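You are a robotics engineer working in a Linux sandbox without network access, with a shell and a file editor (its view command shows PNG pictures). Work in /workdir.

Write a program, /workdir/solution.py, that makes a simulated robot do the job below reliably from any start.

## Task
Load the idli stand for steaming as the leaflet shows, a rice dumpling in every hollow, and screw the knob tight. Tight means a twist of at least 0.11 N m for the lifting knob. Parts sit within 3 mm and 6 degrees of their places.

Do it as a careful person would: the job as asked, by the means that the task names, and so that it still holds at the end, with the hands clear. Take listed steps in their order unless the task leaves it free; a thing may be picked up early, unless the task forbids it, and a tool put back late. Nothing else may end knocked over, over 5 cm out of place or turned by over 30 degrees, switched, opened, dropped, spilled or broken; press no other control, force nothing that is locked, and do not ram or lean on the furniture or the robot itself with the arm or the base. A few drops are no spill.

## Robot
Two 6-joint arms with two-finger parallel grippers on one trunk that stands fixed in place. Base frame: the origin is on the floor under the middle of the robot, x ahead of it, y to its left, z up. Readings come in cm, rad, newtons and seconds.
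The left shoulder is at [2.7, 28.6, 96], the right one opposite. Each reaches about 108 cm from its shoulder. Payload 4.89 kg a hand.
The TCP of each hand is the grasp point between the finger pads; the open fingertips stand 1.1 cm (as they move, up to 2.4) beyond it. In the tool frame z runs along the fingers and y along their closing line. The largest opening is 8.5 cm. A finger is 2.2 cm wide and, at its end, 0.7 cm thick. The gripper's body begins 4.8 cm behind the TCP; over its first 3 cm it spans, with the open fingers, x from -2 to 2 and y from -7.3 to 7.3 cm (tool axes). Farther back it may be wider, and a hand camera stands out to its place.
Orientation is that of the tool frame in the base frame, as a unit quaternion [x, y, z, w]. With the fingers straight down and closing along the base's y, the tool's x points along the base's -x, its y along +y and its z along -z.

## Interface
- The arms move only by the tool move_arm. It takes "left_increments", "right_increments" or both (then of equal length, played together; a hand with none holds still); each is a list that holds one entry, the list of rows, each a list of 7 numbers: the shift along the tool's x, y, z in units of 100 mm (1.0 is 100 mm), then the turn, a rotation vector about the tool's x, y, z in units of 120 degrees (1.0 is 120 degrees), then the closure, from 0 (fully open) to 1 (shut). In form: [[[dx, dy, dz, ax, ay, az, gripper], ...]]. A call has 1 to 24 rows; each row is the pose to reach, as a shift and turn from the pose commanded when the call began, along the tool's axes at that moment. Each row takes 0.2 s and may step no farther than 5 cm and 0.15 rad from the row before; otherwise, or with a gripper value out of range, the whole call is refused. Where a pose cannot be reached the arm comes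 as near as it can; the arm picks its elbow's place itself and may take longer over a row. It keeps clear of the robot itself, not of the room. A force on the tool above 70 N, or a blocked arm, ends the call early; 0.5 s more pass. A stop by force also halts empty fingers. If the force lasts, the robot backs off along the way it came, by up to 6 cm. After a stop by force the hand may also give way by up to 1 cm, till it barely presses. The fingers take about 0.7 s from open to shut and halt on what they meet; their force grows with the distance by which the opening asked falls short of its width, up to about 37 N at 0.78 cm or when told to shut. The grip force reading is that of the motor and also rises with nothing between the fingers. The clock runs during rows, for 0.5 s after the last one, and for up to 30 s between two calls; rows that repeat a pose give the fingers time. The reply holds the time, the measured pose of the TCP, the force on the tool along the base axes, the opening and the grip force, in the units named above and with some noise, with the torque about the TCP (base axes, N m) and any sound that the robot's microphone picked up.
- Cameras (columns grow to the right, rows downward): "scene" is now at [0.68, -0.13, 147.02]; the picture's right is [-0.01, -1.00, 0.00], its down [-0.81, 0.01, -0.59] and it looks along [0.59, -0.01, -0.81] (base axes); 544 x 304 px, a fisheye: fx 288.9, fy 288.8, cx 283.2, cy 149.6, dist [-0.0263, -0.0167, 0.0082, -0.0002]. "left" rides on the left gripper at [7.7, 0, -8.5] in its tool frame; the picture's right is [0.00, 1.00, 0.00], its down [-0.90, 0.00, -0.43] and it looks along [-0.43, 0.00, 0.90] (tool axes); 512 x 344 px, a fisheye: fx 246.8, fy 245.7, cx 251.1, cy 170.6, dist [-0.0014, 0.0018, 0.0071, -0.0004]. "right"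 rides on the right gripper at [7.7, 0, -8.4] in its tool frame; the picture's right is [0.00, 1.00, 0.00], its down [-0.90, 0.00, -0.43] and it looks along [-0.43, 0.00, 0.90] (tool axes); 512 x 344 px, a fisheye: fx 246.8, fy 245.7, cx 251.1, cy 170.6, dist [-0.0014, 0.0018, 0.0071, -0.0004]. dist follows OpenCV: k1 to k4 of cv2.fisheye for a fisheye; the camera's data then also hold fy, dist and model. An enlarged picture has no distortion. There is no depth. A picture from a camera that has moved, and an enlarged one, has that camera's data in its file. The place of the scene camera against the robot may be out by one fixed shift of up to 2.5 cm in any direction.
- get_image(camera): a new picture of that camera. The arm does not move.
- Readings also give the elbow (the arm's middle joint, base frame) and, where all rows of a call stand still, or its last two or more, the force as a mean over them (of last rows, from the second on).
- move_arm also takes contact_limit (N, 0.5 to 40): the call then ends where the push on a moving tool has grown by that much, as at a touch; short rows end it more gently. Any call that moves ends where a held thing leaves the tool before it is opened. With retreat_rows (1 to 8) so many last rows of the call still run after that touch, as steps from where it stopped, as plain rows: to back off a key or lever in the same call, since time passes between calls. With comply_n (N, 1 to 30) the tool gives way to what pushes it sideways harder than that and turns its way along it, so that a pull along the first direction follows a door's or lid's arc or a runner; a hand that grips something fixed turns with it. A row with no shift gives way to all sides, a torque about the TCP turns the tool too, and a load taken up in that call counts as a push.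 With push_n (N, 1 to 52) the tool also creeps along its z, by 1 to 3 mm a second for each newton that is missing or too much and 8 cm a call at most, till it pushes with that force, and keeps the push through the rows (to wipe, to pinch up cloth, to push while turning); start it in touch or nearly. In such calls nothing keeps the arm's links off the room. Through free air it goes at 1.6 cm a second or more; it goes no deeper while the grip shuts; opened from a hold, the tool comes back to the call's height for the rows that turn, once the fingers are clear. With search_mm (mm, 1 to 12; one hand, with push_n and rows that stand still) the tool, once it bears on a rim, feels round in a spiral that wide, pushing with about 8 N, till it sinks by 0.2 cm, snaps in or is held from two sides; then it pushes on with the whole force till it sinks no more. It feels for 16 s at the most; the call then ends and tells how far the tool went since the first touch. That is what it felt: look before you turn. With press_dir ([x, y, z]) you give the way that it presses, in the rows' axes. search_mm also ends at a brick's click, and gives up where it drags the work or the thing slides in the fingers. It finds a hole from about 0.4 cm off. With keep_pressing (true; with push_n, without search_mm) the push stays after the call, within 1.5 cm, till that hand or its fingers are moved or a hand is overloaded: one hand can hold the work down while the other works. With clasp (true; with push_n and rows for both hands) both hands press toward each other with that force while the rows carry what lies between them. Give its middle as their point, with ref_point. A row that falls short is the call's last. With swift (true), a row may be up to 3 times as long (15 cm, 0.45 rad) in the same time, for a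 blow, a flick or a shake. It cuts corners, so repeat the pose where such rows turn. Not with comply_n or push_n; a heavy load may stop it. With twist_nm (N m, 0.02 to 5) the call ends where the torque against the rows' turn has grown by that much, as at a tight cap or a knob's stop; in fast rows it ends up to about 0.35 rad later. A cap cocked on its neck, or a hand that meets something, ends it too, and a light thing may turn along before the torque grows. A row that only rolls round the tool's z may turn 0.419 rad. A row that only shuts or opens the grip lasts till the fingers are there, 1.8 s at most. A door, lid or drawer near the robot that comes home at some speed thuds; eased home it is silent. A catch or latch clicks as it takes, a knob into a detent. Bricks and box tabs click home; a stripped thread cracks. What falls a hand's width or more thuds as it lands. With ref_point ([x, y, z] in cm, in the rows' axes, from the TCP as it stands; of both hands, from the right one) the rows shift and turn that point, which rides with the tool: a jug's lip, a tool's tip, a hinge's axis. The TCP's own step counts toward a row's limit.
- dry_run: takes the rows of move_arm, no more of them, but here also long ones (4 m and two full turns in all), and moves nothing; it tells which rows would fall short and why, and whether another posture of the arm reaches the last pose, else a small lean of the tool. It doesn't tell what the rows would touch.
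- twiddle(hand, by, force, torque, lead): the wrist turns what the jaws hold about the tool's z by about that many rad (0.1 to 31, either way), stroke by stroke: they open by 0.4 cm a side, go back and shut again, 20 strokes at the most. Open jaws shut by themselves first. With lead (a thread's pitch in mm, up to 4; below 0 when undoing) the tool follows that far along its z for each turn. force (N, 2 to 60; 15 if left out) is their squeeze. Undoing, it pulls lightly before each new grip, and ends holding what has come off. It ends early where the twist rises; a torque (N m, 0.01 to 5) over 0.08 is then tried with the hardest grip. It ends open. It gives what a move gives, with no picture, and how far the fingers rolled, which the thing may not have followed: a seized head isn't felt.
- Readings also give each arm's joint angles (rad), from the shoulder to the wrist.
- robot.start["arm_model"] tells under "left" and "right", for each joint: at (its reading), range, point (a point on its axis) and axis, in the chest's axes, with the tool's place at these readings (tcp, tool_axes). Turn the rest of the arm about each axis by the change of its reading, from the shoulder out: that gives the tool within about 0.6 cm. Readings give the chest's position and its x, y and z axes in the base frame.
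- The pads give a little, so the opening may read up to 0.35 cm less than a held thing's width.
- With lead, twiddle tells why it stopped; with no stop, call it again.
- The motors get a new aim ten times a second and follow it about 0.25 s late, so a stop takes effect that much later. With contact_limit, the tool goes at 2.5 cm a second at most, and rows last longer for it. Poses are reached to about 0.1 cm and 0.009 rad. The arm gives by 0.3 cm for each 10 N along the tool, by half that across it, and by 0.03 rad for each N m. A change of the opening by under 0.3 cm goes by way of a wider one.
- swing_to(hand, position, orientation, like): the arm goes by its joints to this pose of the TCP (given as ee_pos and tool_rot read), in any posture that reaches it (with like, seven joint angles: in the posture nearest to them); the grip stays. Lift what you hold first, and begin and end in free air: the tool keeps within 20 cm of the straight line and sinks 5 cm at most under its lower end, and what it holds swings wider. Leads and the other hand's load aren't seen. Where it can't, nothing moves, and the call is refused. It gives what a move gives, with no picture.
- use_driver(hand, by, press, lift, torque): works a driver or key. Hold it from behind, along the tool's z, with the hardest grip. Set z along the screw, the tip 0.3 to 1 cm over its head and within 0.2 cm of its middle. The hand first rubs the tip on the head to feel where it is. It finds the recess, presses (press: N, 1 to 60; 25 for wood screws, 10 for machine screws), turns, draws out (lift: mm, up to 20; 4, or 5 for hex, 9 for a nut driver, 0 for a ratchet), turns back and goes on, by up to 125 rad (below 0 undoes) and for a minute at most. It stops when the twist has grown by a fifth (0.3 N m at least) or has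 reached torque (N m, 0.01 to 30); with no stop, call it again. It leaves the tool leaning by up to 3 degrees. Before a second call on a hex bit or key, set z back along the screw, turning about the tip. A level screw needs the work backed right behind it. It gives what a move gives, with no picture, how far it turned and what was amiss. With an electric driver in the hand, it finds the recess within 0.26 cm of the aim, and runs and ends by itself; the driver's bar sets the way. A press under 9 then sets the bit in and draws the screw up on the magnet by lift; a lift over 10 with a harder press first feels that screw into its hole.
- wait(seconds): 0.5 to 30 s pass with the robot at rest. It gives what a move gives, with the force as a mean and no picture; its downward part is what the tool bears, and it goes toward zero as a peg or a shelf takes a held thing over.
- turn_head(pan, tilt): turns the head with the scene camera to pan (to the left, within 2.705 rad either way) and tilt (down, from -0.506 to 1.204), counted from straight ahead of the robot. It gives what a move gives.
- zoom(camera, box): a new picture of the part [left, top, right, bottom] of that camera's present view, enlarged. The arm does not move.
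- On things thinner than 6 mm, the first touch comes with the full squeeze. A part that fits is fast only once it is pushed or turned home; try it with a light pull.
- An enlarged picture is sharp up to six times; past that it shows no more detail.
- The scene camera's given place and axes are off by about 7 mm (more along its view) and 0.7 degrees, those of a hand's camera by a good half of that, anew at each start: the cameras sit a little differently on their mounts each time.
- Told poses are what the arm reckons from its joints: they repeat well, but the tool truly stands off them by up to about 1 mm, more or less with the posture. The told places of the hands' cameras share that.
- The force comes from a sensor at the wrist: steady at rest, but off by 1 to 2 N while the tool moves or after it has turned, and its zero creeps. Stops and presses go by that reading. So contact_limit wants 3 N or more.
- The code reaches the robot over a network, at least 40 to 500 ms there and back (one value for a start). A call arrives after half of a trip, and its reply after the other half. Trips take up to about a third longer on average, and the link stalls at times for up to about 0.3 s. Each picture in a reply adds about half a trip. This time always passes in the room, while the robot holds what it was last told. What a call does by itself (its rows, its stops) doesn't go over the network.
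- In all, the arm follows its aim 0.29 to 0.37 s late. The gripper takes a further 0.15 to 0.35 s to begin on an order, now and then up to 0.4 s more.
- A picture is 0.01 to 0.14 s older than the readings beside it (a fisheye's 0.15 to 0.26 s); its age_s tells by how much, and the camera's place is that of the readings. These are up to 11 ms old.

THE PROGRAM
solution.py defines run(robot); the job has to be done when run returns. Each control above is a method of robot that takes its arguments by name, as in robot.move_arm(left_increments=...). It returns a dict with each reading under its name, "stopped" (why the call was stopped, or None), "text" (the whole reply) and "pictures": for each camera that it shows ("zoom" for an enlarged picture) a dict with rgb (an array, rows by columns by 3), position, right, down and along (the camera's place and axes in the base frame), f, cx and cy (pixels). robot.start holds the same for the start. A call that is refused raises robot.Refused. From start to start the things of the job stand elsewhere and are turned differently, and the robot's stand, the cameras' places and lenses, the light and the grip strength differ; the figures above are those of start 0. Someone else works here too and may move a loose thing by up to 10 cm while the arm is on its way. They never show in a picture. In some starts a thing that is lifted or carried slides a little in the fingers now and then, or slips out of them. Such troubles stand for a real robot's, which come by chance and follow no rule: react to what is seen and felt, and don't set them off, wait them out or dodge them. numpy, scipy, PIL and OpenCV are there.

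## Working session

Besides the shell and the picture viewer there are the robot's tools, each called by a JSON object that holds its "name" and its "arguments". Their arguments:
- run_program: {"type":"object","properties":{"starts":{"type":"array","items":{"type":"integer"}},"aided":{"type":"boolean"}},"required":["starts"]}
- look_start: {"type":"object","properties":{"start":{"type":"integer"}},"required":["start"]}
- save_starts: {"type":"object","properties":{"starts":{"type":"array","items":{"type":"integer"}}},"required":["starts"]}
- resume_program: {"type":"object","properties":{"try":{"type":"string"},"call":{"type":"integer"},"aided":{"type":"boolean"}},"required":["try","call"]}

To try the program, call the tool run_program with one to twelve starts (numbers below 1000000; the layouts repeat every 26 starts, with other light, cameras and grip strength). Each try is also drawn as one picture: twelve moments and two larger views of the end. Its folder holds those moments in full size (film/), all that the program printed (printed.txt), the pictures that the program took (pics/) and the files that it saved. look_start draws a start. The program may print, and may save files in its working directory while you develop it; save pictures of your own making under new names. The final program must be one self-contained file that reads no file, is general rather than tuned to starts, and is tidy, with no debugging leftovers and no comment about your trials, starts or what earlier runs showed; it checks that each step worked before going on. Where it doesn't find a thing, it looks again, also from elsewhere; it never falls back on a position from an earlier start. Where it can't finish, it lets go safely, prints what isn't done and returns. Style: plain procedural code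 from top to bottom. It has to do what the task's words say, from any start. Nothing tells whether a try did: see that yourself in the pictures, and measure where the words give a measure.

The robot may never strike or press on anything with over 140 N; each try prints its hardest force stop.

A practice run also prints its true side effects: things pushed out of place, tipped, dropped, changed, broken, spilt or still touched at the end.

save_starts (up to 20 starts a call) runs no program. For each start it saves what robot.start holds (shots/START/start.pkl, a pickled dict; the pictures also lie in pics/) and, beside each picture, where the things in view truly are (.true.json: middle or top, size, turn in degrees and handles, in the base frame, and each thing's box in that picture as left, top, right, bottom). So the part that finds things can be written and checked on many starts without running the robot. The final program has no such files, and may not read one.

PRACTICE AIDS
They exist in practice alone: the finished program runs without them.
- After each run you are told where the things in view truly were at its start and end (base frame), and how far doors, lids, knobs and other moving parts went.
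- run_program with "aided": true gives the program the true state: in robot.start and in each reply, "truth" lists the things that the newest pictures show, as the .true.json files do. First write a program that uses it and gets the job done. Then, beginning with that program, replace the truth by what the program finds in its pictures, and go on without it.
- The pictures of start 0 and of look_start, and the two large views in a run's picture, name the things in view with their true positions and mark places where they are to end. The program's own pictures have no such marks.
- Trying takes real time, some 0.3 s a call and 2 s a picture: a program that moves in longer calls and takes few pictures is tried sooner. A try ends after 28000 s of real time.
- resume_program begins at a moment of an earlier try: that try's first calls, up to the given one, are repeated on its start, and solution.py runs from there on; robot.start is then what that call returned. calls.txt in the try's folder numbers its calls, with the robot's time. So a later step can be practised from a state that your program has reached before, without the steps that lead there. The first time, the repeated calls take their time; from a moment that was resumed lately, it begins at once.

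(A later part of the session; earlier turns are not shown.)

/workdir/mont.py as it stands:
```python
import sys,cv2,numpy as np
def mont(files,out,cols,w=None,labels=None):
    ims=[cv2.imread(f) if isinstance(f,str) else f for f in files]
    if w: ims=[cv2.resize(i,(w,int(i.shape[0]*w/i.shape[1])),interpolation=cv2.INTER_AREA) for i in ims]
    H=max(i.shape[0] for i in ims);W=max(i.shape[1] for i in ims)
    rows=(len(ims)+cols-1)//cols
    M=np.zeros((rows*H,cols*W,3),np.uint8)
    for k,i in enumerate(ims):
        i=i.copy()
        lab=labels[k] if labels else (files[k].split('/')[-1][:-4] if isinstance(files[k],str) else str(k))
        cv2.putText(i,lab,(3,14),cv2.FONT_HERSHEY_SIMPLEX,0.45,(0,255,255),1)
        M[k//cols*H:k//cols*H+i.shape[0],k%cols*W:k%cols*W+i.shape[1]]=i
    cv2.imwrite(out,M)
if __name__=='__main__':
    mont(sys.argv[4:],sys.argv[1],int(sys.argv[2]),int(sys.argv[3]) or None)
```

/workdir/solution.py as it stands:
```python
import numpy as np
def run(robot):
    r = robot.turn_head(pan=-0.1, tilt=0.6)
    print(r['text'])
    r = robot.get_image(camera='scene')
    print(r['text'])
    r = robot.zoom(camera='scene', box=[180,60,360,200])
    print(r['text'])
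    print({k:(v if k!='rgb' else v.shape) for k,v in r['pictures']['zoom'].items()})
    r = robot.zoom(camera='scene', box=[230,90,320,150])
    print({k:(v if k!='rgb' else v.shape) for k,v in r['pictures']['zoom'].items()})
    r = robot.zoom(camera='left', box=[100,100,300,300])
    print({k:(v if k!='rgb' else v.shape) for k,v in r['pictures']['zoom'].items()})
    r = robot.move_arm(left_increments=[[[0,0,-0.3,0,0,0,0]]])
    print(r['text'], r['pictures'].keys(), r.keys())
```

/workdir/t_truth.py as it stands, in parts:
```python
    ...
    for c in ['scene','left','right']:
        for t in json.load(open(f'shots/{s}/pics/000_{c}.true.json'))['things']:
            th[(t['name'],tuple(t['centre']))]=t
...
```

View /workdir/pics/m1.png

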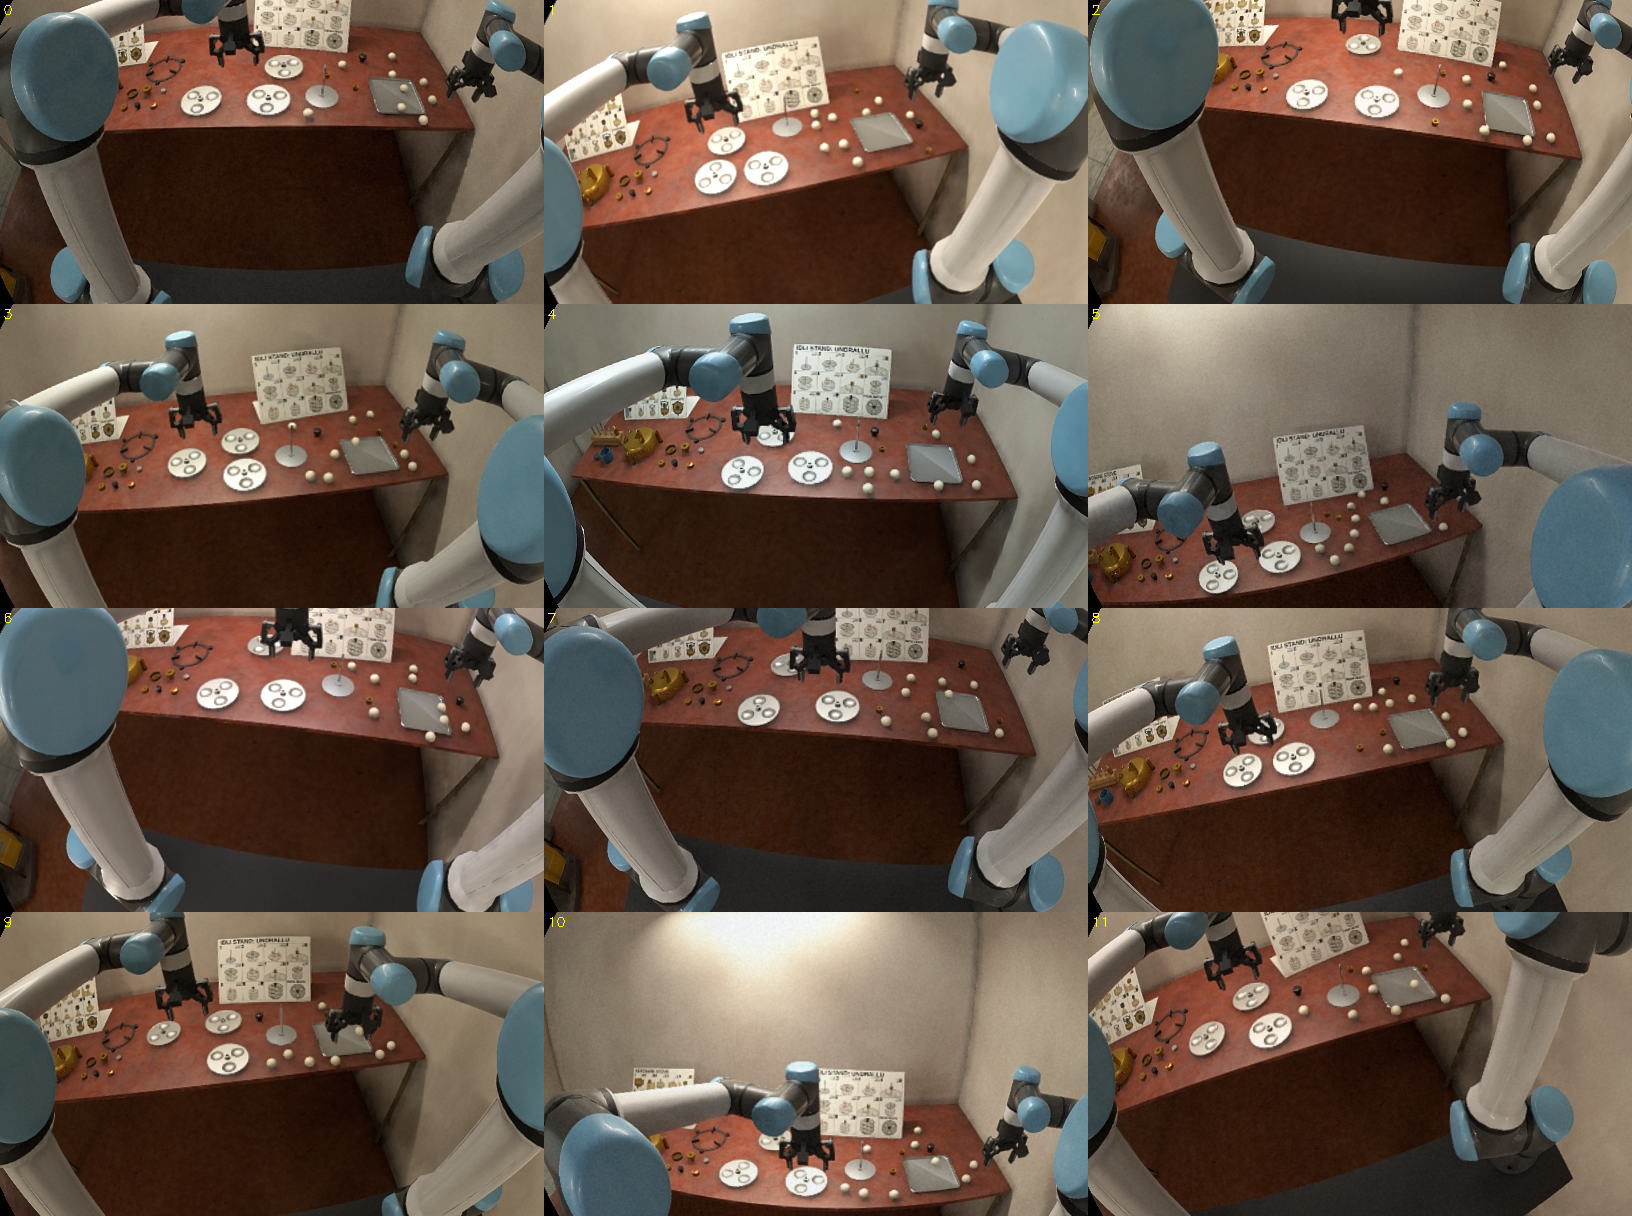

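View /workdir/pics/m2.png

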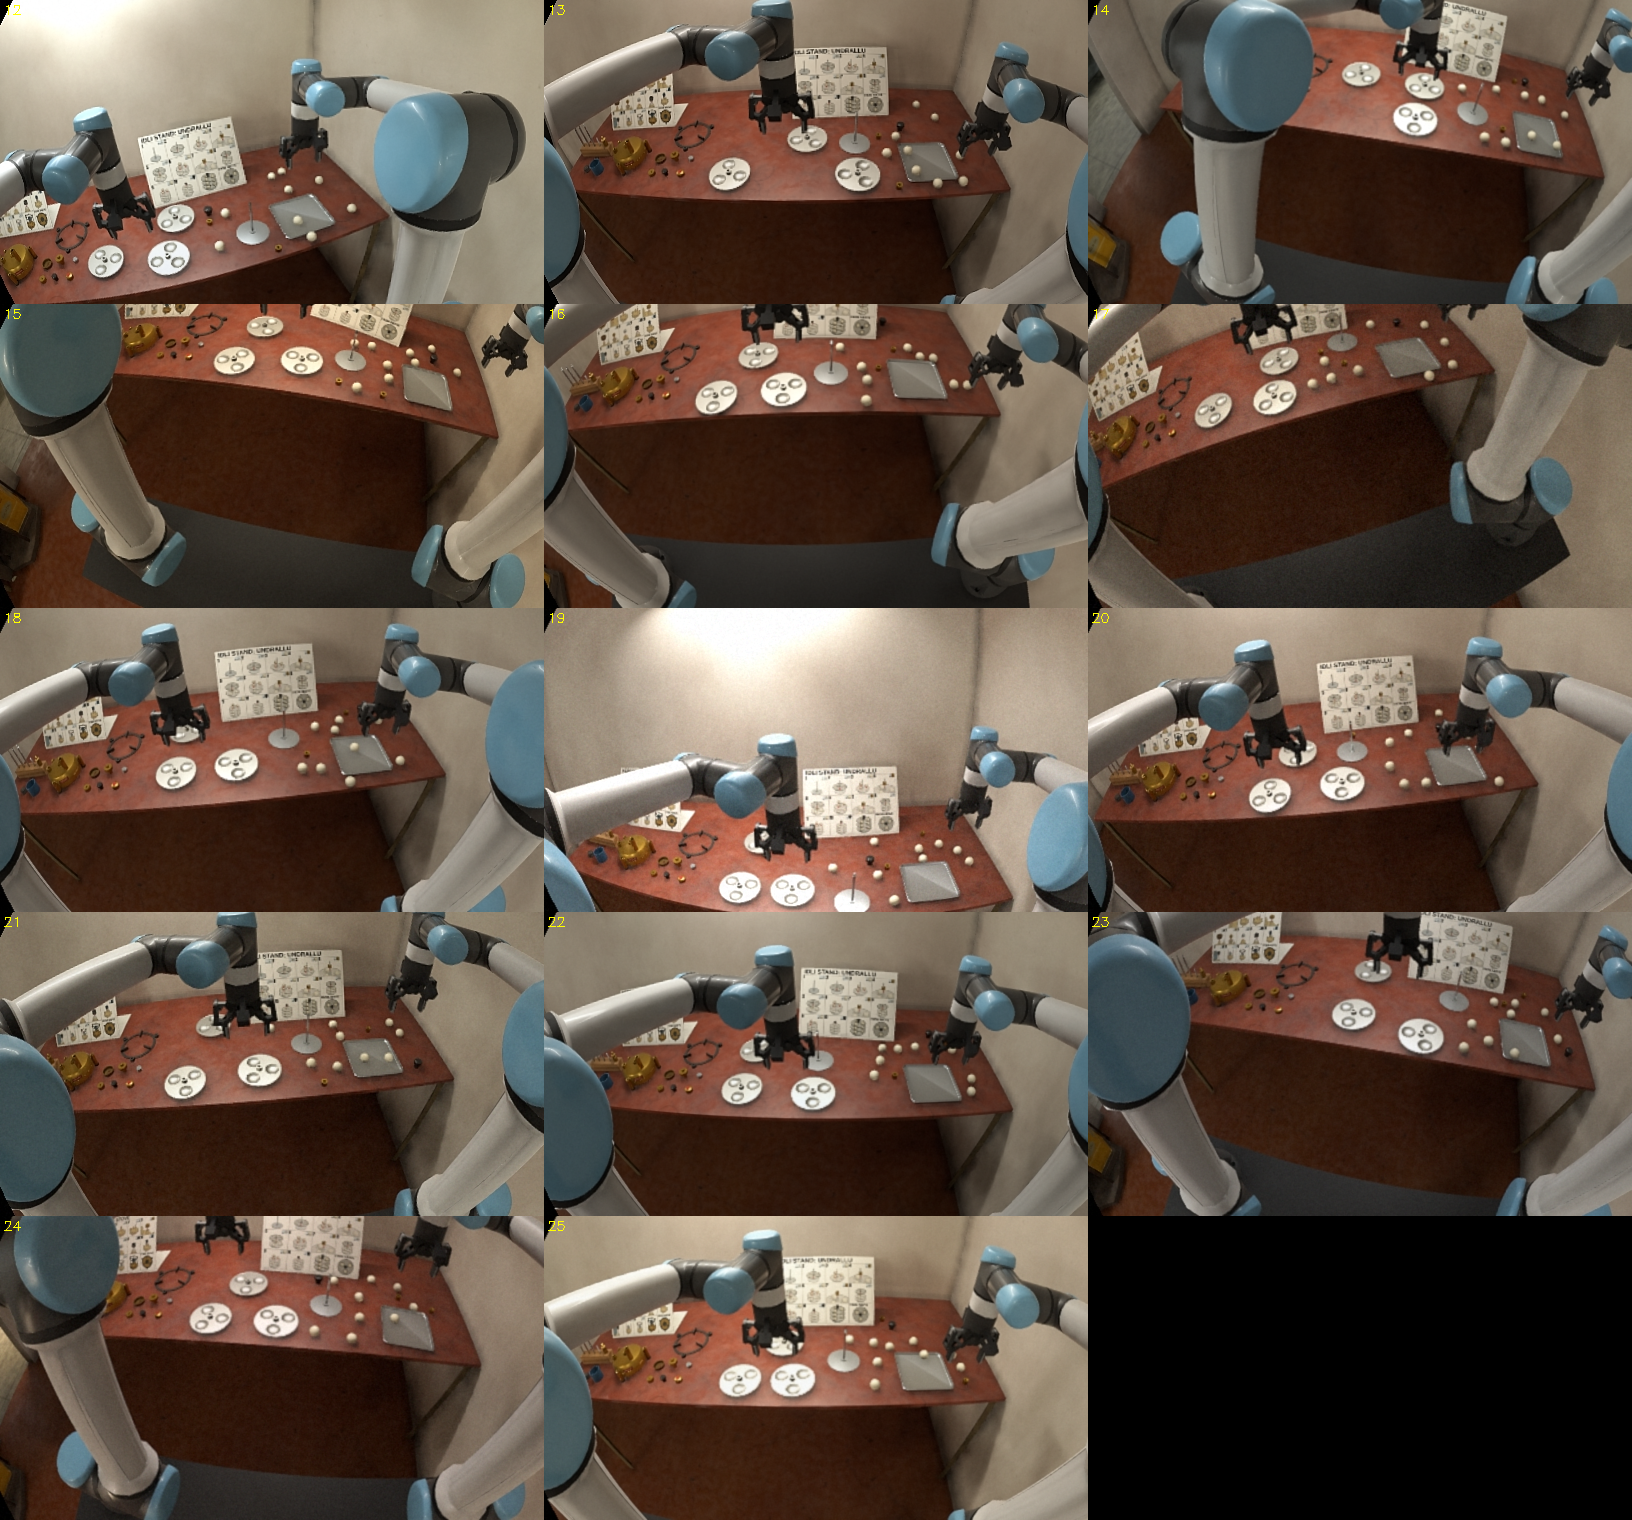

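```bash
cd /workdir; cat > lib0.py <<'EOF'
import numpy as np, cv2
from scipy.spatial.transform import Rotation as Rot
DOWN = Rot.from_quat([0,1,0,0]).as_matrix()
def Rz(a): return Rot.from_rotvec([0,0,a]).as_matrix()
def tool(yaw=0., pitch=0.):
    return Rz(yaw) @ DOWN @ Rot.from_rotvec([0,pitch,0]).as_matrix()
class Arm: pass
def init(robot):
    S={}
    for h in ('left','right'):
        S[h]=dict(p=np.array(robot.start[h+'_ee_pos'],float),R=Rot.from_quat(robot.start[h+'_tool_rot']).as_matrix(),g=0.)
    return S
def go(robot,S,h,p,R=None,g=None,step=4.,hold=0,**kw):
    a=S[h]; p=np.array(p,float); R=a['R'] if R is None else R; g=a['g'] if g is None else g
    rv=Rot.from_matrix(a['R'].T@R).as_rotvec()
    n=max(1,int(np.ceil(max(np.linalg.norm(p-a['p'])/step,np.linalg.norm(rv)/0.14))))
    p0,R0=a['p'].copy(),a['R'].copy()
    poses=[(p0+(p-p0)*k/n,R0@Rot.from_rotvec(rv*k/n).as_matrix()) for k in range(1,n+1)]+[(p,R)]*hold
    for i in range(0,len(poses),24):
        rows=[list(a['R'].T@(q-a['p'])/10)+list(Rot.from_matrix(a['R'].T@Q).as_rotvec()/np.radians(120))+[g] for q,Q in poses[i:i+24]]
        r=robot.move_arm(**{h+'_increments':[[[float(x) for x in row] for row in rows]]},**kw)
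        a['p'],a['R']=poses[i:i+24][-1]; a['g']=g
        if r['stopped']:
            print('stopped',r['stopped'])
            a['p']=np.array(r[h+'_ee_pos']);a['R']=Rot.from_quat(r[h+'_tool_rot']).as_matrix()
            break
    print(h,'cmd',np.round(p,2),'got',r[h+'_ee_pos'],r[h+'_tool_rot'],'F',r[h+'_wrist_force'],'w',r[h+'_grip_width'],r[h+'_grasp_force'],'t',r['time'])
    return r
def project(pic,P):
    d=np.atleast_2d(P)-pic['position']
    x,y,z=d@pic['right'],d@pic['down'],d@pic['along']
    if pic.get('model')=='fisheye':
        r=np.hypot(x,y)+1e-9; t=np.arctan2(r,z); k=pic['dist']
        td=t*(1+k[0]*t**2+k[1]*t**4+k[2]*t**6+k[3]*t**8)
        return np.stack([pic['f']*td*x/r+pic['cx'],pic['fy']*td*y/r+pic['cy']],-1)
    return np.stack([pic['f']*x/z+pic['cx'],pic['f']*y/z+pic['cy']],-1)
def zoom_at(robot,cam,pic,P,half):
    u,v=project(pic,P)[0]
    H,W=pic['rgb'].shape[:2]
    u=np.clip(u,half,W-half);v=np.clip(v,half,H-half)
    return robot.zoom(camera=cam,box=[int(u-half),int(v-half),int(u+half),int(v+half)])['pictures']['zoom']
EOF
cat lib0.py > solution.py; cat >> solution.py <<'EOF'
def run(robot):
    S=init(robot)
    go(robot,S,'left',[60,40,105])
    r = robot.turn_head(pan=-0.1, tilt=0.6)
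    for x in (232,262,290):
        for y in (92,118):
            robot.zoom(camera='scene', box=[x,y,x+40,y+36])
    pic=robot.get_image(camera='scene')['pictures']['scene']
    zoom_at(robot,'scene',pic,[78.2,-12.8,82],30)
    # hand camera close-ups
    go(robot,S,'right',[70,-12.8,102],tool(0,0))
    go(robot,S,'right',[72,-12.8,93],tool(0,0))
    pic=robot.get_image(camera='right')['pictures']['right']
    zoom_at(robot,'right',pic,[78.2,-12.8,88],45)
    zoom_at(robot,'right',pic,[78.2,-12.8,75],60)
    go(robot,S,'left',[74,31.4,100],tool(0,0))
    go(robot,S,'left',[74,31.4,84],tool(0,0))
    pic=robot.get_image(camera='left')['pictures']['left']
    zoom_at(robot,'left',pic,[76.8,31.4,76],45)
    zoom_at(robot,'left',pic,[76.8,31.4,76],120)
    go(robot,S,'right',[72,-12.8,102],tool(0,0))
    go(robot,S,'right',[80,-26.2,100],tool(0,0))
    go(robot,S,'right',[80,-26.2,81],tool(0,0))
    pic=robot.get_image(camera='right')['pictures']['right']
    zoom_at(robot,'right',pic,[82.8,-26.2,75],45)
    go(robot,S,'right',[80,-26.2,90],tool(0,0))
    go(robot,S,'right',[97,-32.6,90],tool(0,0))
    go(robot,S,'right',[97,-32.6,82],tool(0,0))
    pic=robot.get_image(camera='right')['pictures']['right']
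    zoom_at(robot,'right',pic,[101.5,-32.6,75.7],45)
    go(robot,S,'right',[90,-32.6,100],tool(0,0))
    for h,y in (('right',-47),('right',-30),('left',25)):
      for z in (77,85,95):
        a=S[h]
        for x in (104,108,112):
            d=a['R'].T@(np.array([x,y,z])-a['p'])/10
            r=robot.dry_run(**{h+'_increments':[[[*map(float,d),0,0,0,0]]]})
            print(h,x,y,z,r['text'][-300:] if 'time:' in r['text'] else r['text'])
    print(r.keys())
EOF
```

```text
(no output)
```

{"name": "run_program", "arguments": {"starts": [0], "aided": true}}

```text
start 0: the program ran to its end; ended at 32 s after 58 calls; force stops 0; side effects: none; picture: runs/005_start0/film.png
truly, at the start (base frame, cm): stand foot middle [78.2, -12.8, 81.5], turned 0.0 degrees; idli plate middle [76.3, 6.4, 75.4], turned -96.0 degrees; rice dumpling middle [68.5, -7.2, 75.7], turned -178.0 degrees; rice dumpling middle [87.9, -57.2, 75.7], turned -89.0 degrees; rice dumpling middle [91.3, -43.6, 75.7], turned -179.0 degrees; brass spacer middle [90.1, -15.9, 74.9], turned -62.0 degrees; idli plate middle [76.8, 31.4, 75.4], turned 23.0 degrees; rice dumpling middle [96.3, -23.0, 75.7], turned 149.0 degrees; rice dumpling middle [82.4, -46.0, 76.1], turned 20.0 degrees; rice dumpling middle [66.4, -49.2, 75.7], turned 100.0 degrees; brass spacer middle [82.8, -26.2, 74.9], turned 144.0 degrees; idli plate middle [95.5, 1.0, 75.4], turned -87.0 degrees; rice dumpling middle [71.6, -41.6, 76.1], turned -178.0 degrees; rice dumpling middle [104.9, -47.5, 75.7], turned 132.0 degrees; rice dumpling middle [77.5, -57.3, 75.7], turned -102.0 degrees; lifting knob middle [101.5, -32.6, 75.7], turned -138.0 degrees
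truly, at the end (base frame, cm): stand foot middle [78.2, -12.8, 81.5], turned 0.0 degrees; idli plate middle [76.3, 6.4, 75.4], turned -96.0 degrees; rice dumpling middle [68.5, -7.2, 75.7], turned -178.0 degrees; rice dumpling middle [87.9, -57.2, 75.7], turned -89.0 degrees; rice dumpling middle [91.3, -43.6, 75.7], turned -179.0 degrees; brass spacer middle [90.1, -15.9, 74.9], turned -62.0 degrees; idli plate middle [76.8, 31.4, 75.4], turned 23.0 degrees; rice dumpling middle [96.3, -23.0, 75.7], turned 149.0 degrees; rice dumpling middle [82.4, -46.0, 76.1], turned 20.0 degrees; rice dumpling middle [66.4, -49.2, 75.7], turned 100.0 degrees; brass spacer middle [82.8, -26.2, 74.9], turned 144.0 degrees; idli plate middle [95.5, 1.0, 75.4], turned -87.0 degrees; rice dumpling middle [71.6, -41.6, 76.1], turned -178.0 degrees; rice dumpling middle [104.9, -47.5, 75.7], turned 132.0 degrees; rice dumpling middle [77.5, -57.3, 75.7], turned -102.0 degrees; lifting knob middle [101.5, -32.6, 75.7], turned -138.0 degrees
.0 cm and 0.0 rad; no clear posture reaches the last pose from here)
right 112 -30 85 right hand would fall short: row 1 (row 1: joint 3 at its end (1 is at the shoulder); short by 20.1 cm and 0.0 rad; no clear posture reaches the last pose from here)
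right 104 -30 95 right hand would fall short: row 1 (row 1: joint 3 at its end (1 is at the shoulder); short by 10.0 cm and 0.0 rad; no clear posture reaches the last pose from here)
right 108 -30 95 right hand would fall short: row 1 (row 1: joint 3 at its end (1 is at the shoulder); short by 14.1 cm and 0.0 rad; no clear posture reaches the last pose from here)
right 112 -30 95 right hand would fall short: row 1 (row 1: joint 3 at its end (1 is at the shoulder); short by 18.0 cm and 0.0 rad; no clear posture reaches the last pose from here)
left 104 25 77 left hand would fall short: row 1 (row 1: joint 3 at its end (1 is at the shoulder); short by 7.2 cm and 0.0 rad; no clear posture reaches the last pose from here)
left 108 25 77 left hand would fall short: row 1 (row 1: joint 3 at its end (1 is at the shoulder); short by 11.2 cm and 0.0 rad; no clear posture reaches the last pose from here)
left 112 25 77 left hand would fall short: row 1 (row 1: joint 3 at its end (1 is at the shoulder); short by 15.2 cm and 0.0 rad; no clear posture reaches the last pose from here)
left 104 25 85 left hand would fall short: row 1 (row 1: joint 3 at its end (1 is at the shoulder); short by 7.8 cm and 0.0 rad; no clear posture reaches the last pose from here)
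left 108 25 85 left hand would fall short: row 1 (row 1: joint 3 at its end (1 is at the shoulder); short by 11.7 cm and 0.0 rad; no clear posture reaches the last pose from here)
left 112 25 85 left hand would fall short: row 1 (row 1: joint 3 at its end (1 is at the shoulder); short by 15.6 cm and 0.0 rad; no clear posture reaches the last pose from here)
left 104 25 95 left hand would fall short: row 1 (row 1: joint 3 at its end (1 is at the shoulder); short by 9.7 cm and 0.0 rad; no clear posture reaches the last pose from here)
left 108 25 95 left hand would fall short: row 1 (row 1: joint 3 at its end (1 is at the shoulder); short by 13.6 cm and 0.0 rad; no clear posture reaches the last pose from here)
left 112 25 95 left hand would fall short: row 1 (row 1: joint 3 at its end (1 is at the shoulder); short by 17.4 cm and 0.0 rad; no clear posture reaches the last pose from here)
dict_keys(['stopped', 'text', 'left hand would fall short', 'truth', 'pictures'])
```

```bash
cd /workdir; grep -v "^ *$" runs/005_start0/printed.txt | cut -c1-200 | head -30; ls runs/005_start0/pics/*.png; python3 mont.py pics/m1.png 3 0 runs/005_start0/pics/00{3,5,7,4,6,8}_zoom.png
```

```text
left cmd [ 60.  40. 105.] got [59.99, 40.02, 104.98] [0.0, 1.0, -0.002, 0.001] F [0.1, 0.6, -0.1] w 8.52 0.1 t 2.4
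right cmd [ 70.  -12.8 102. ] got [70.05, -12.81, 101.93] [0.0, 1.0, -0.002, 0.0] F [-0.1, -0.1, -0.1] w 8.52 0.0 t 8.5
right cmd [ 72.  -12.8  93. ] got [72.06, -12.81, 93.01] [0.0, 1.0, 0.0, 0.0] F [-0.8, -0.4, 0.0] w 8.52 0.0 t 10.0
left cmd [ 74.   31.4 100. ] got [74.01, 31.36, 100.0] [0.0, 1.0, 0.0, -0.002] F [0.1, -0.2, 0.1] w 8.52 0.0 t 12.7
left cmd [74.  31.4 84. ] got [73.96, 31.4, 84.02] [0.0, 1.0, 0.0, -0.001] F [0.0, -0.6, 0.6] w 8.52 0.0 t 14.4
right cmd [ 72.  -12.8 102. ] got [71.98, -12.83, 102.01] [0.0, 1.0, 0.0, 0.001] F [-0.5, 0.2, -0.5] w 8.52 0.1 t 16.6
right cmd [ 80.  -26.2 100. ] got [80.02, -26.25, 99.95] [0.0, 1.0, 0.001, 0.0] F [0.0, 0.2, -0.1] w 8.52 0.1 t 18.3
right cmd [ 80.  -26.2  81. ] got [80.0, -26.19, 81.0] [0.0, 1.0, 0.0, 0.0] F [-0.6, -0.1, -0.2] w 8.52 0.1 t 20.2
right cmd [ 80.  -26.2  90. ] got [80.04, -26.23, 90.01] [0.0, 1.0, 0.0, 0.001] F [0.2, -0.1, -0.6] w 8.52 0.1 t 22.1
right cmd [ 97.  -32.6  90. ] got [96.24, -32.4, 90.02] [0.0, 1.0, 0.0, 0.003] F [-0.7, 0.0, -0.1] w 8.52 0.1 t 24.1
right cmd [ 97.  -32.6  82. ] got [96.19, -32.39, 82.0] [0.0, 1.0, 0.0, 0.0] F [-0.3, 0.0, 0.6] w 8.52 0.1 t 25.5
right cmd [ 90.  -32.6 100. ] got [89.17, -32.38, 99.9] [0.0, 1.0, 0.0, 0.002] F [-0.5, -0.3, 0.2] w 8.52 0.0 t 27.8
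right 104 -47 77 right hand would fall short: row 1 (row 1: joint 3 at its end (1 is at the shoulder); short by 11.9 cm and 0.0 rad; no clear posture reaches the last pose from here; it does with the 
right 108 -47 77 right hand would fall short: row 1 (row 1: joint 3 at its end (1 is at the shoulder); short by 18.7 cm and 0.0 rad; no clear posture reaches the last pose from here)
right 112 -47 77 right hand would fall short: row 1 (row 1: joint 3 at its end (1 is at the shoulder); short by 23.8 cm and 0.0 rad; no clear posture reaches the last pose from here)
right 104 -47 85 right hand would fall short: row 1 (row 1: joint 3 at its end (1 is at the shoulder); short by 12.2 cm and 0.0 rad; no clear posture reaches the last pose from here; it does with the 
right 108 -47 85 right hand would fall short: row 1 (row 1: joint 3 at its end (1 is at the shoulder); short by 17.3 cm and 0.0 rad; no clear posture reaches the last pose from here)
right 112 -47 85 right hand would fall short: row 1 (row 1: joint 3 at its end (1 is at the shoulder); short by 21.7 cm and 0.0 rad; no clear posture reaches the last pose from here)
right 104 -47 95 right hand would fall short: row 1 (row 1: joint 3 at its end (1 is at the shoulder); short by 12.5 cm and 0.0 rad; no clear posture reaches the last pose from here)
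right 108 -47 95 right hand would fall short: row 1 (row 1: joint 3 at its end (1 is at the shoulder); short by 16.6 cm and 0.0 rad; no clear posture reaches the last pose from here)
right 112 -47 95 right hand would fall short: row 1 (row 1: joint 3 at its end (1 is at the shoulder); short by 20.7 cm and 0.0 rad; no clear posture reaches the last pose from here)
right 104 -30 77 right hand would fall short: row 1 (row 1: joint 3 at its end (1 is at the shoulder); short by 12.4 cm and 0.0 rad; no clear posture reaches the last pose from here)
right 108 -30 77 right hand would fall short: row 1 (row 1: joint 3 at its end (1 is at the shoulder); short by 18.2 cm and 0.0 rad; no clear posture reaches the last pose from here)
right 112 -30 77 right hand would fall short: row 1 (row 1: joint 3 at its end (1 is at the shoulder); short by 22.9 cm and 0.0 rad; no clear posture reaches the last pose from here)
right 104 -30 85 right hand would fall short: row 1 (row 1: joint 3 at its end (1 is at the shoulder); short by 11.4 cm and 0.0 rad; no clear posture reaches the last pose from here)
right 108 -30 85 right hand would fall short: row 1 (row 1: joint 3 at its end (1 is at the shoulder); short by 16.0 cm and 0.0 rad; no clear posture reaches the last pose from here)
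right 112 -30 85 right hand would fall short: row 1 (row 1: joint 3 at its end (1 is at the shoulder); short by 20.1 cm and 0.0 rad; no clear posture reaches the last pose from here)
right 104 -30 95 right hand would fall short: row 1 (row 1: joint 3 at its end (1 is at the shoulder); short by 10.0 cm and 0.0 rad; no clear posture reaches the last pose from here)
right 108 -30 95 right hand would fall short: row 1 (row 1: joint 3 at its end (1 is at the shoulder); short by 14.1 cm and 0.0 rad; no clear posture reaches the last pose from here)
right 112 -30 95 right hand would fall short: row 1 (row 1: joint 3 at its end (1 is at the shoulder); short by 18.0 cm and 0.0 rad; no clear posture reaches the last pose from here)
runs/005_start0/pics/000_left.png
runs/005_start0/pics/000_right.png
runs/005_start0/pics/000_scene.png
runs/005_start0/pics/003_zoom.png
runs/005_start0/pics/004_zoom.png
runs/005_start0/pics/005_zoom.png
runs/005_start0/pics/006_zoom.png
runs/005_start0/pics/007_zoom.png
runs/005_start0/pics/008_zoom.png
runs/005_start0/pics/010_scene.png
runs/005_start0/pics/011_zoom.png
runs/005_start0/pics/014_right.png
runs/005_start0/pics/015_zoom.png
runs/005_start0/pics/017_zoom.png
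runs/005_start0/pics/020_left.png
runs/005_start0/pics/021_zoom.png
runs/005_start0/pics/022_zoom.png
runs/005_start0/pics/027_right.png
runs/005_start0/pics/028_zoom.png
runs/005_start0/pics/033_right.png
runs/005_start0/pics/034_zoom.png
```

View /workdir/pics/m1.png

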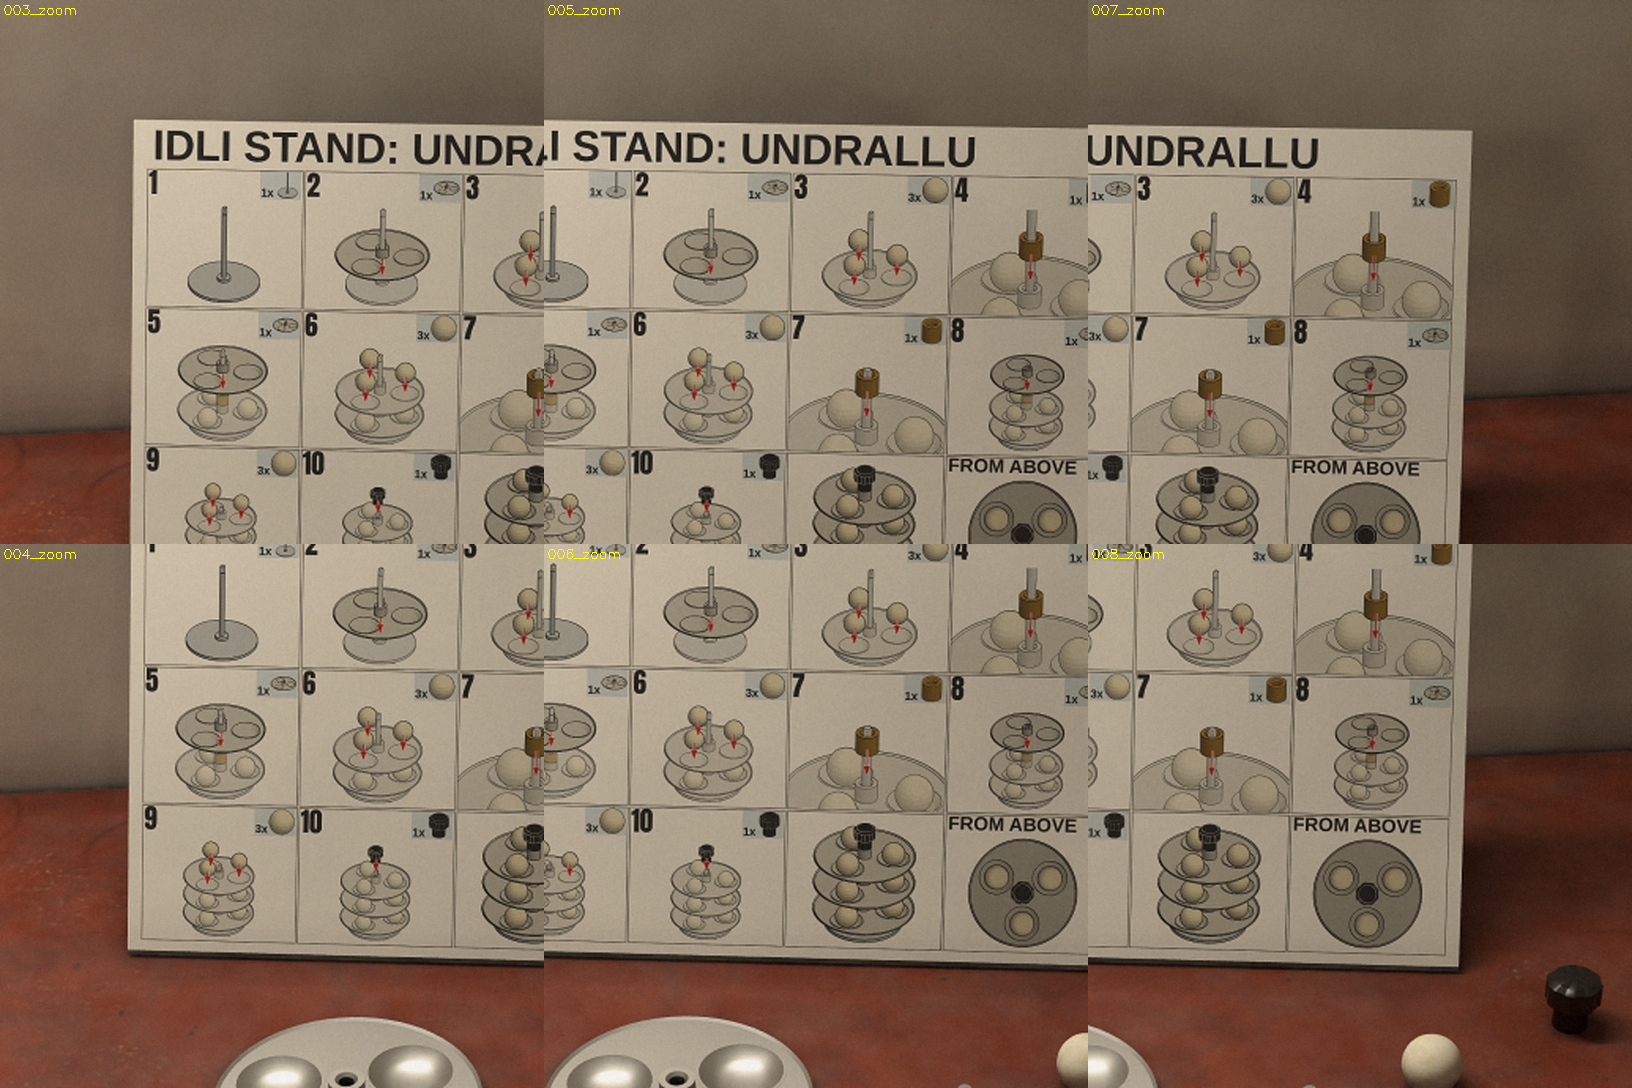

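```bash
cd /workdir; cd runs/005_start0/pics; python3 ../../../mont.py /workdir/pics/m1.png 3 0 011_zoom.png 015_zoom.png 017_zoom.png 021_zoom.png 022_zoom.png 028_zoom.png 034_zoom.png 014_right.png 027_right.png
```

```text
(no output)
```

View /workdir/pics/m1.png

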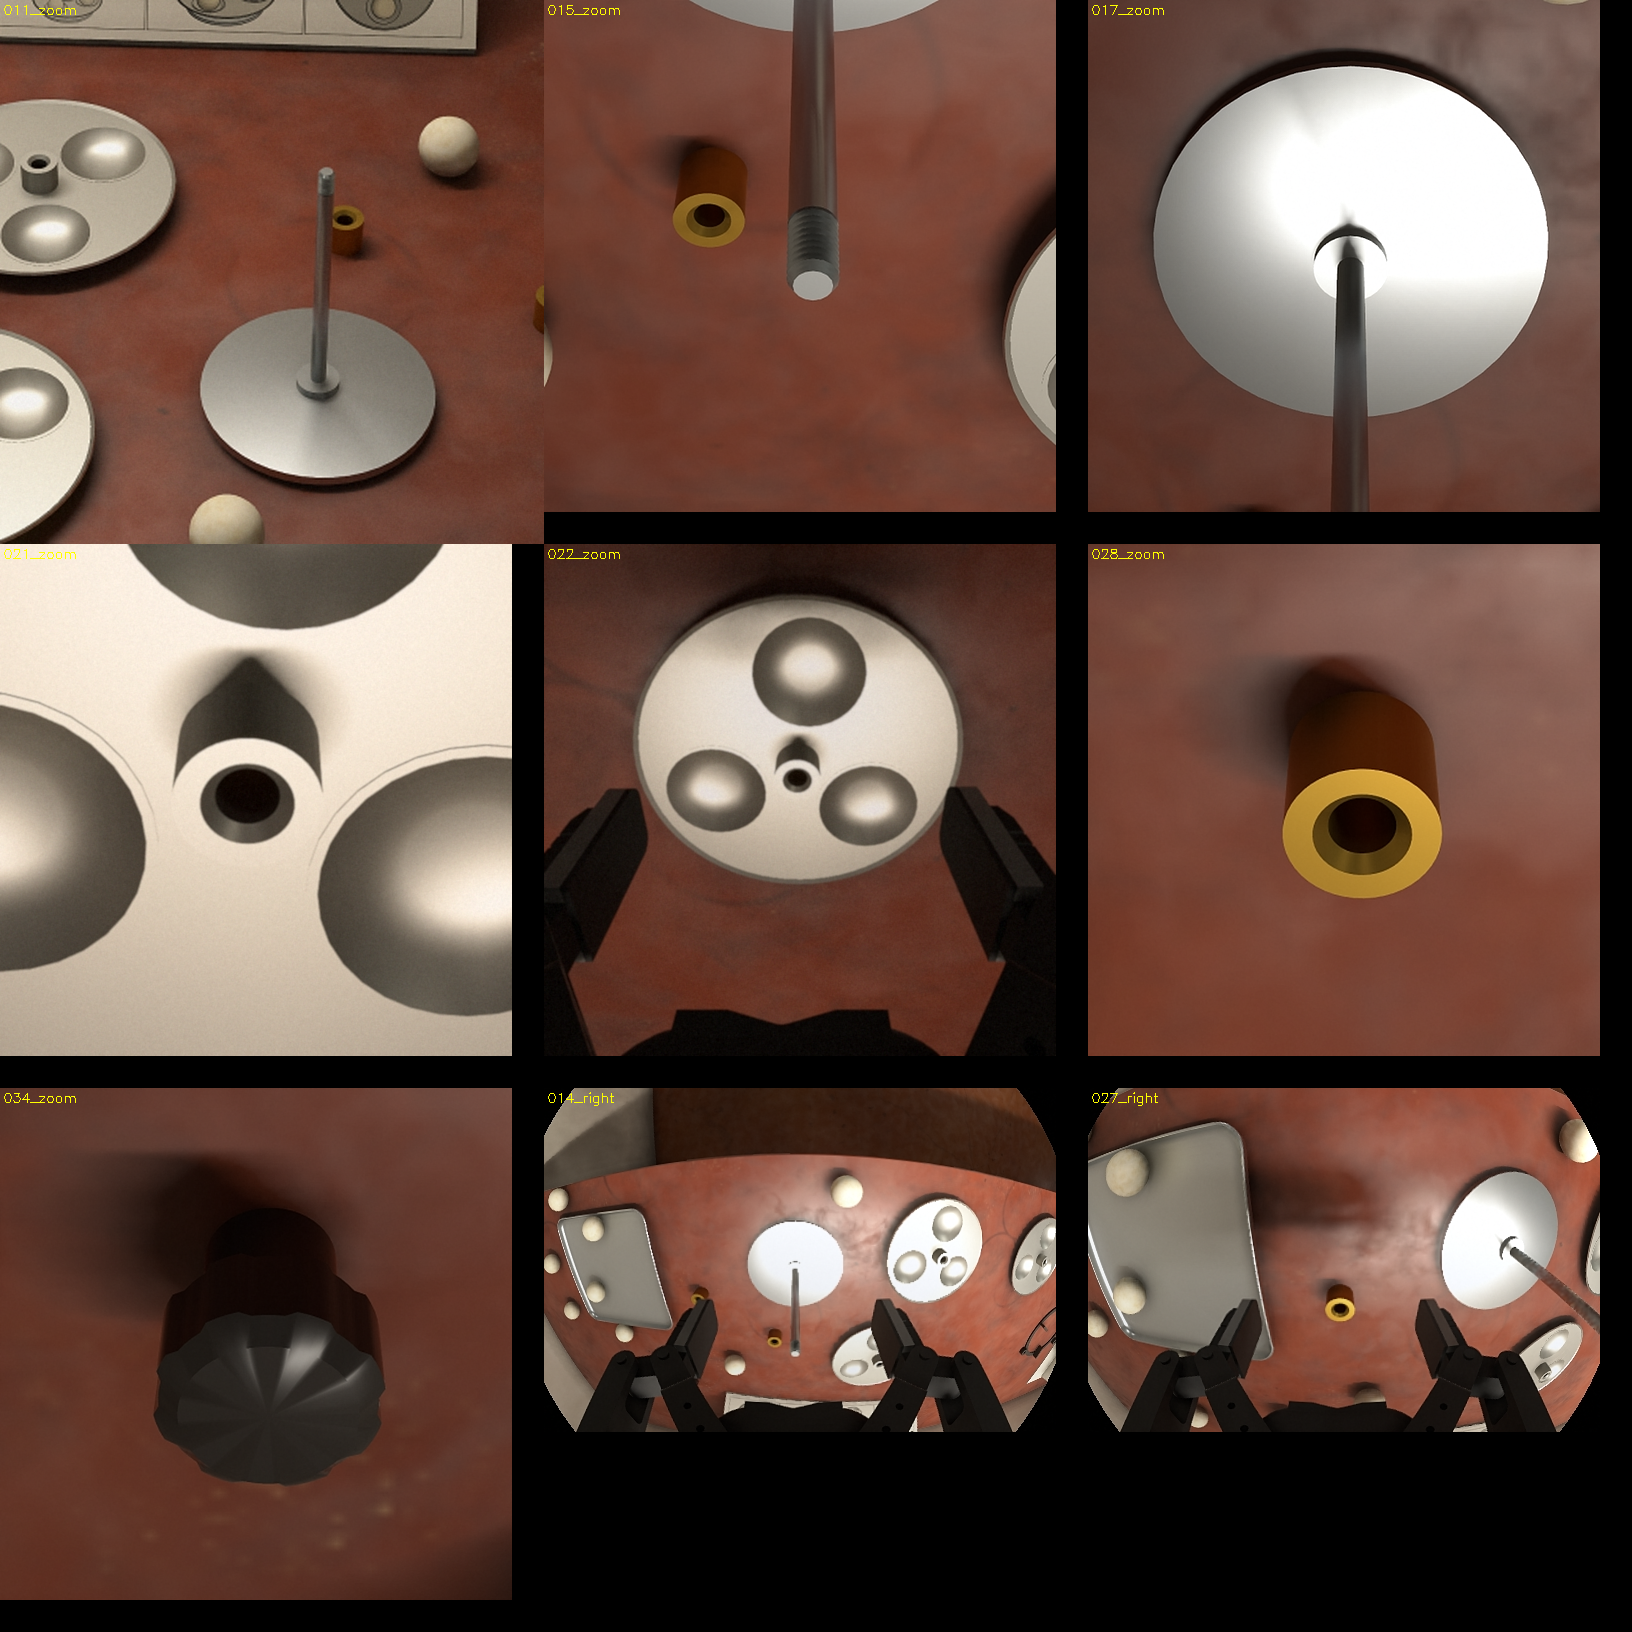

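```bash
cd /workdir; cat > dev.py <<'EOF'
import json,cv2,numpy as np,pickle,glob
from lib0 import project
def load(path):
    path=path.replace('.png','')
    d=json.load(open(path+'.json'))
    for k in ('position','right','down','along','dist'):
        if k in d: d[k]=np.array(d[k],float)
    d['rgb']=cv2.imread(path+'.png')[:,:,::-1].copy()
    return d
def rays(pic,uv):
    uv=np.atleast_2d(np.array(uv,float))
    x=(uv[:,0]-pic['cx'])/pic['f']; y=(uv[:,1]-pic['cy'])/pic.get('fy',pic['f'])
    if pic.get('model')=='fisheye':
        td=np.hypot(x,y)+1e-12;t=td.copy();k=pic['dist']
        for _ in range(10): t=td/(1+k[0]*t**2+k[1]*t**4+k[2]*t**6+k[3]*t**8)
        x,y,z=np.sin(t)*x/td,np.sin(t)*y/td,np.cos(t)
    else: z=np.ones_like(x)
    d=np.outer(x,pic['right'])+np.outer(y,pic['down'])+np.outer(z,pic['along'])
    return d/np.linalg.norm(d,axis=1)[:,None]
def onplane(pic,uv,z):
    d=rays(pic,uv); return pic['position']+d*((z-pic['position'][2])/d[:,2])[:,None]
def topview(pic,z,x0,x1,y0,y1,s):
    xs=np.arange(x1,x0,-1/s);ys=np.arange(y1,y0,-1/s)
    X,Y=np.meshgrid(xs,ys,indexing='ij')
    uv=project(pic,np.stack([X.ravel(),Y.ravel(),np.full(X.size,z)],1)).reshape(*X.shape,2).astype(np.float32)
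    return cv2.remap(pic['rgb'],uv[...,0],uv[...,1],cv2.INTER_LINEAR)
def truth(s):
    th={}
    for c in ['scene','left','right']:
        for t in json.load(open(f'shots/{s}/pics/000_{c}.true.json'))['things']:
            th[(t['name'],tuple(t['centre']))]=t
    return list(th.values())
EOF
python3 - <<'EOF'
from dev import *
from mont import mont
ims=[];S=[1,3,4,8,13,14,16,22,25]
for s in S:
    p=load(f'shots/{s}/pics/000_scene')
    im=topview(p,74,45,145,-95,80,3.1)[:,:,::-1].copy()
    for x in range(50,145,10): cv2.line(im,(0,int((145-x)*3.1)),(8,int((145-x)*3.1)),(0,255,0)); cv2.putText(im,str(x),(10,int((145-x)*3.1)+4),0,0.35,(0,255,0))
    for y in range(-90,80,10): cv2.line(im,(int((80-y)*3.1),300),(int((80-y)*3.1),310),(0,255,0)); cv2.putText(im,str(y),(int((80-y)*3.1)-10,296),0,0.3,(0,255,0))
    for t in truth(s): cv2.circle(im,(int((80-t['centre'][1])*3.1),int((145-t['centre'][0])*3.1)),2,(255,0,0),-1)
    ims.append(im)
mont(ims,'pics/m1.png',3,labels=[str(s) for s in S])
EOF
```

```text
(no output)
```

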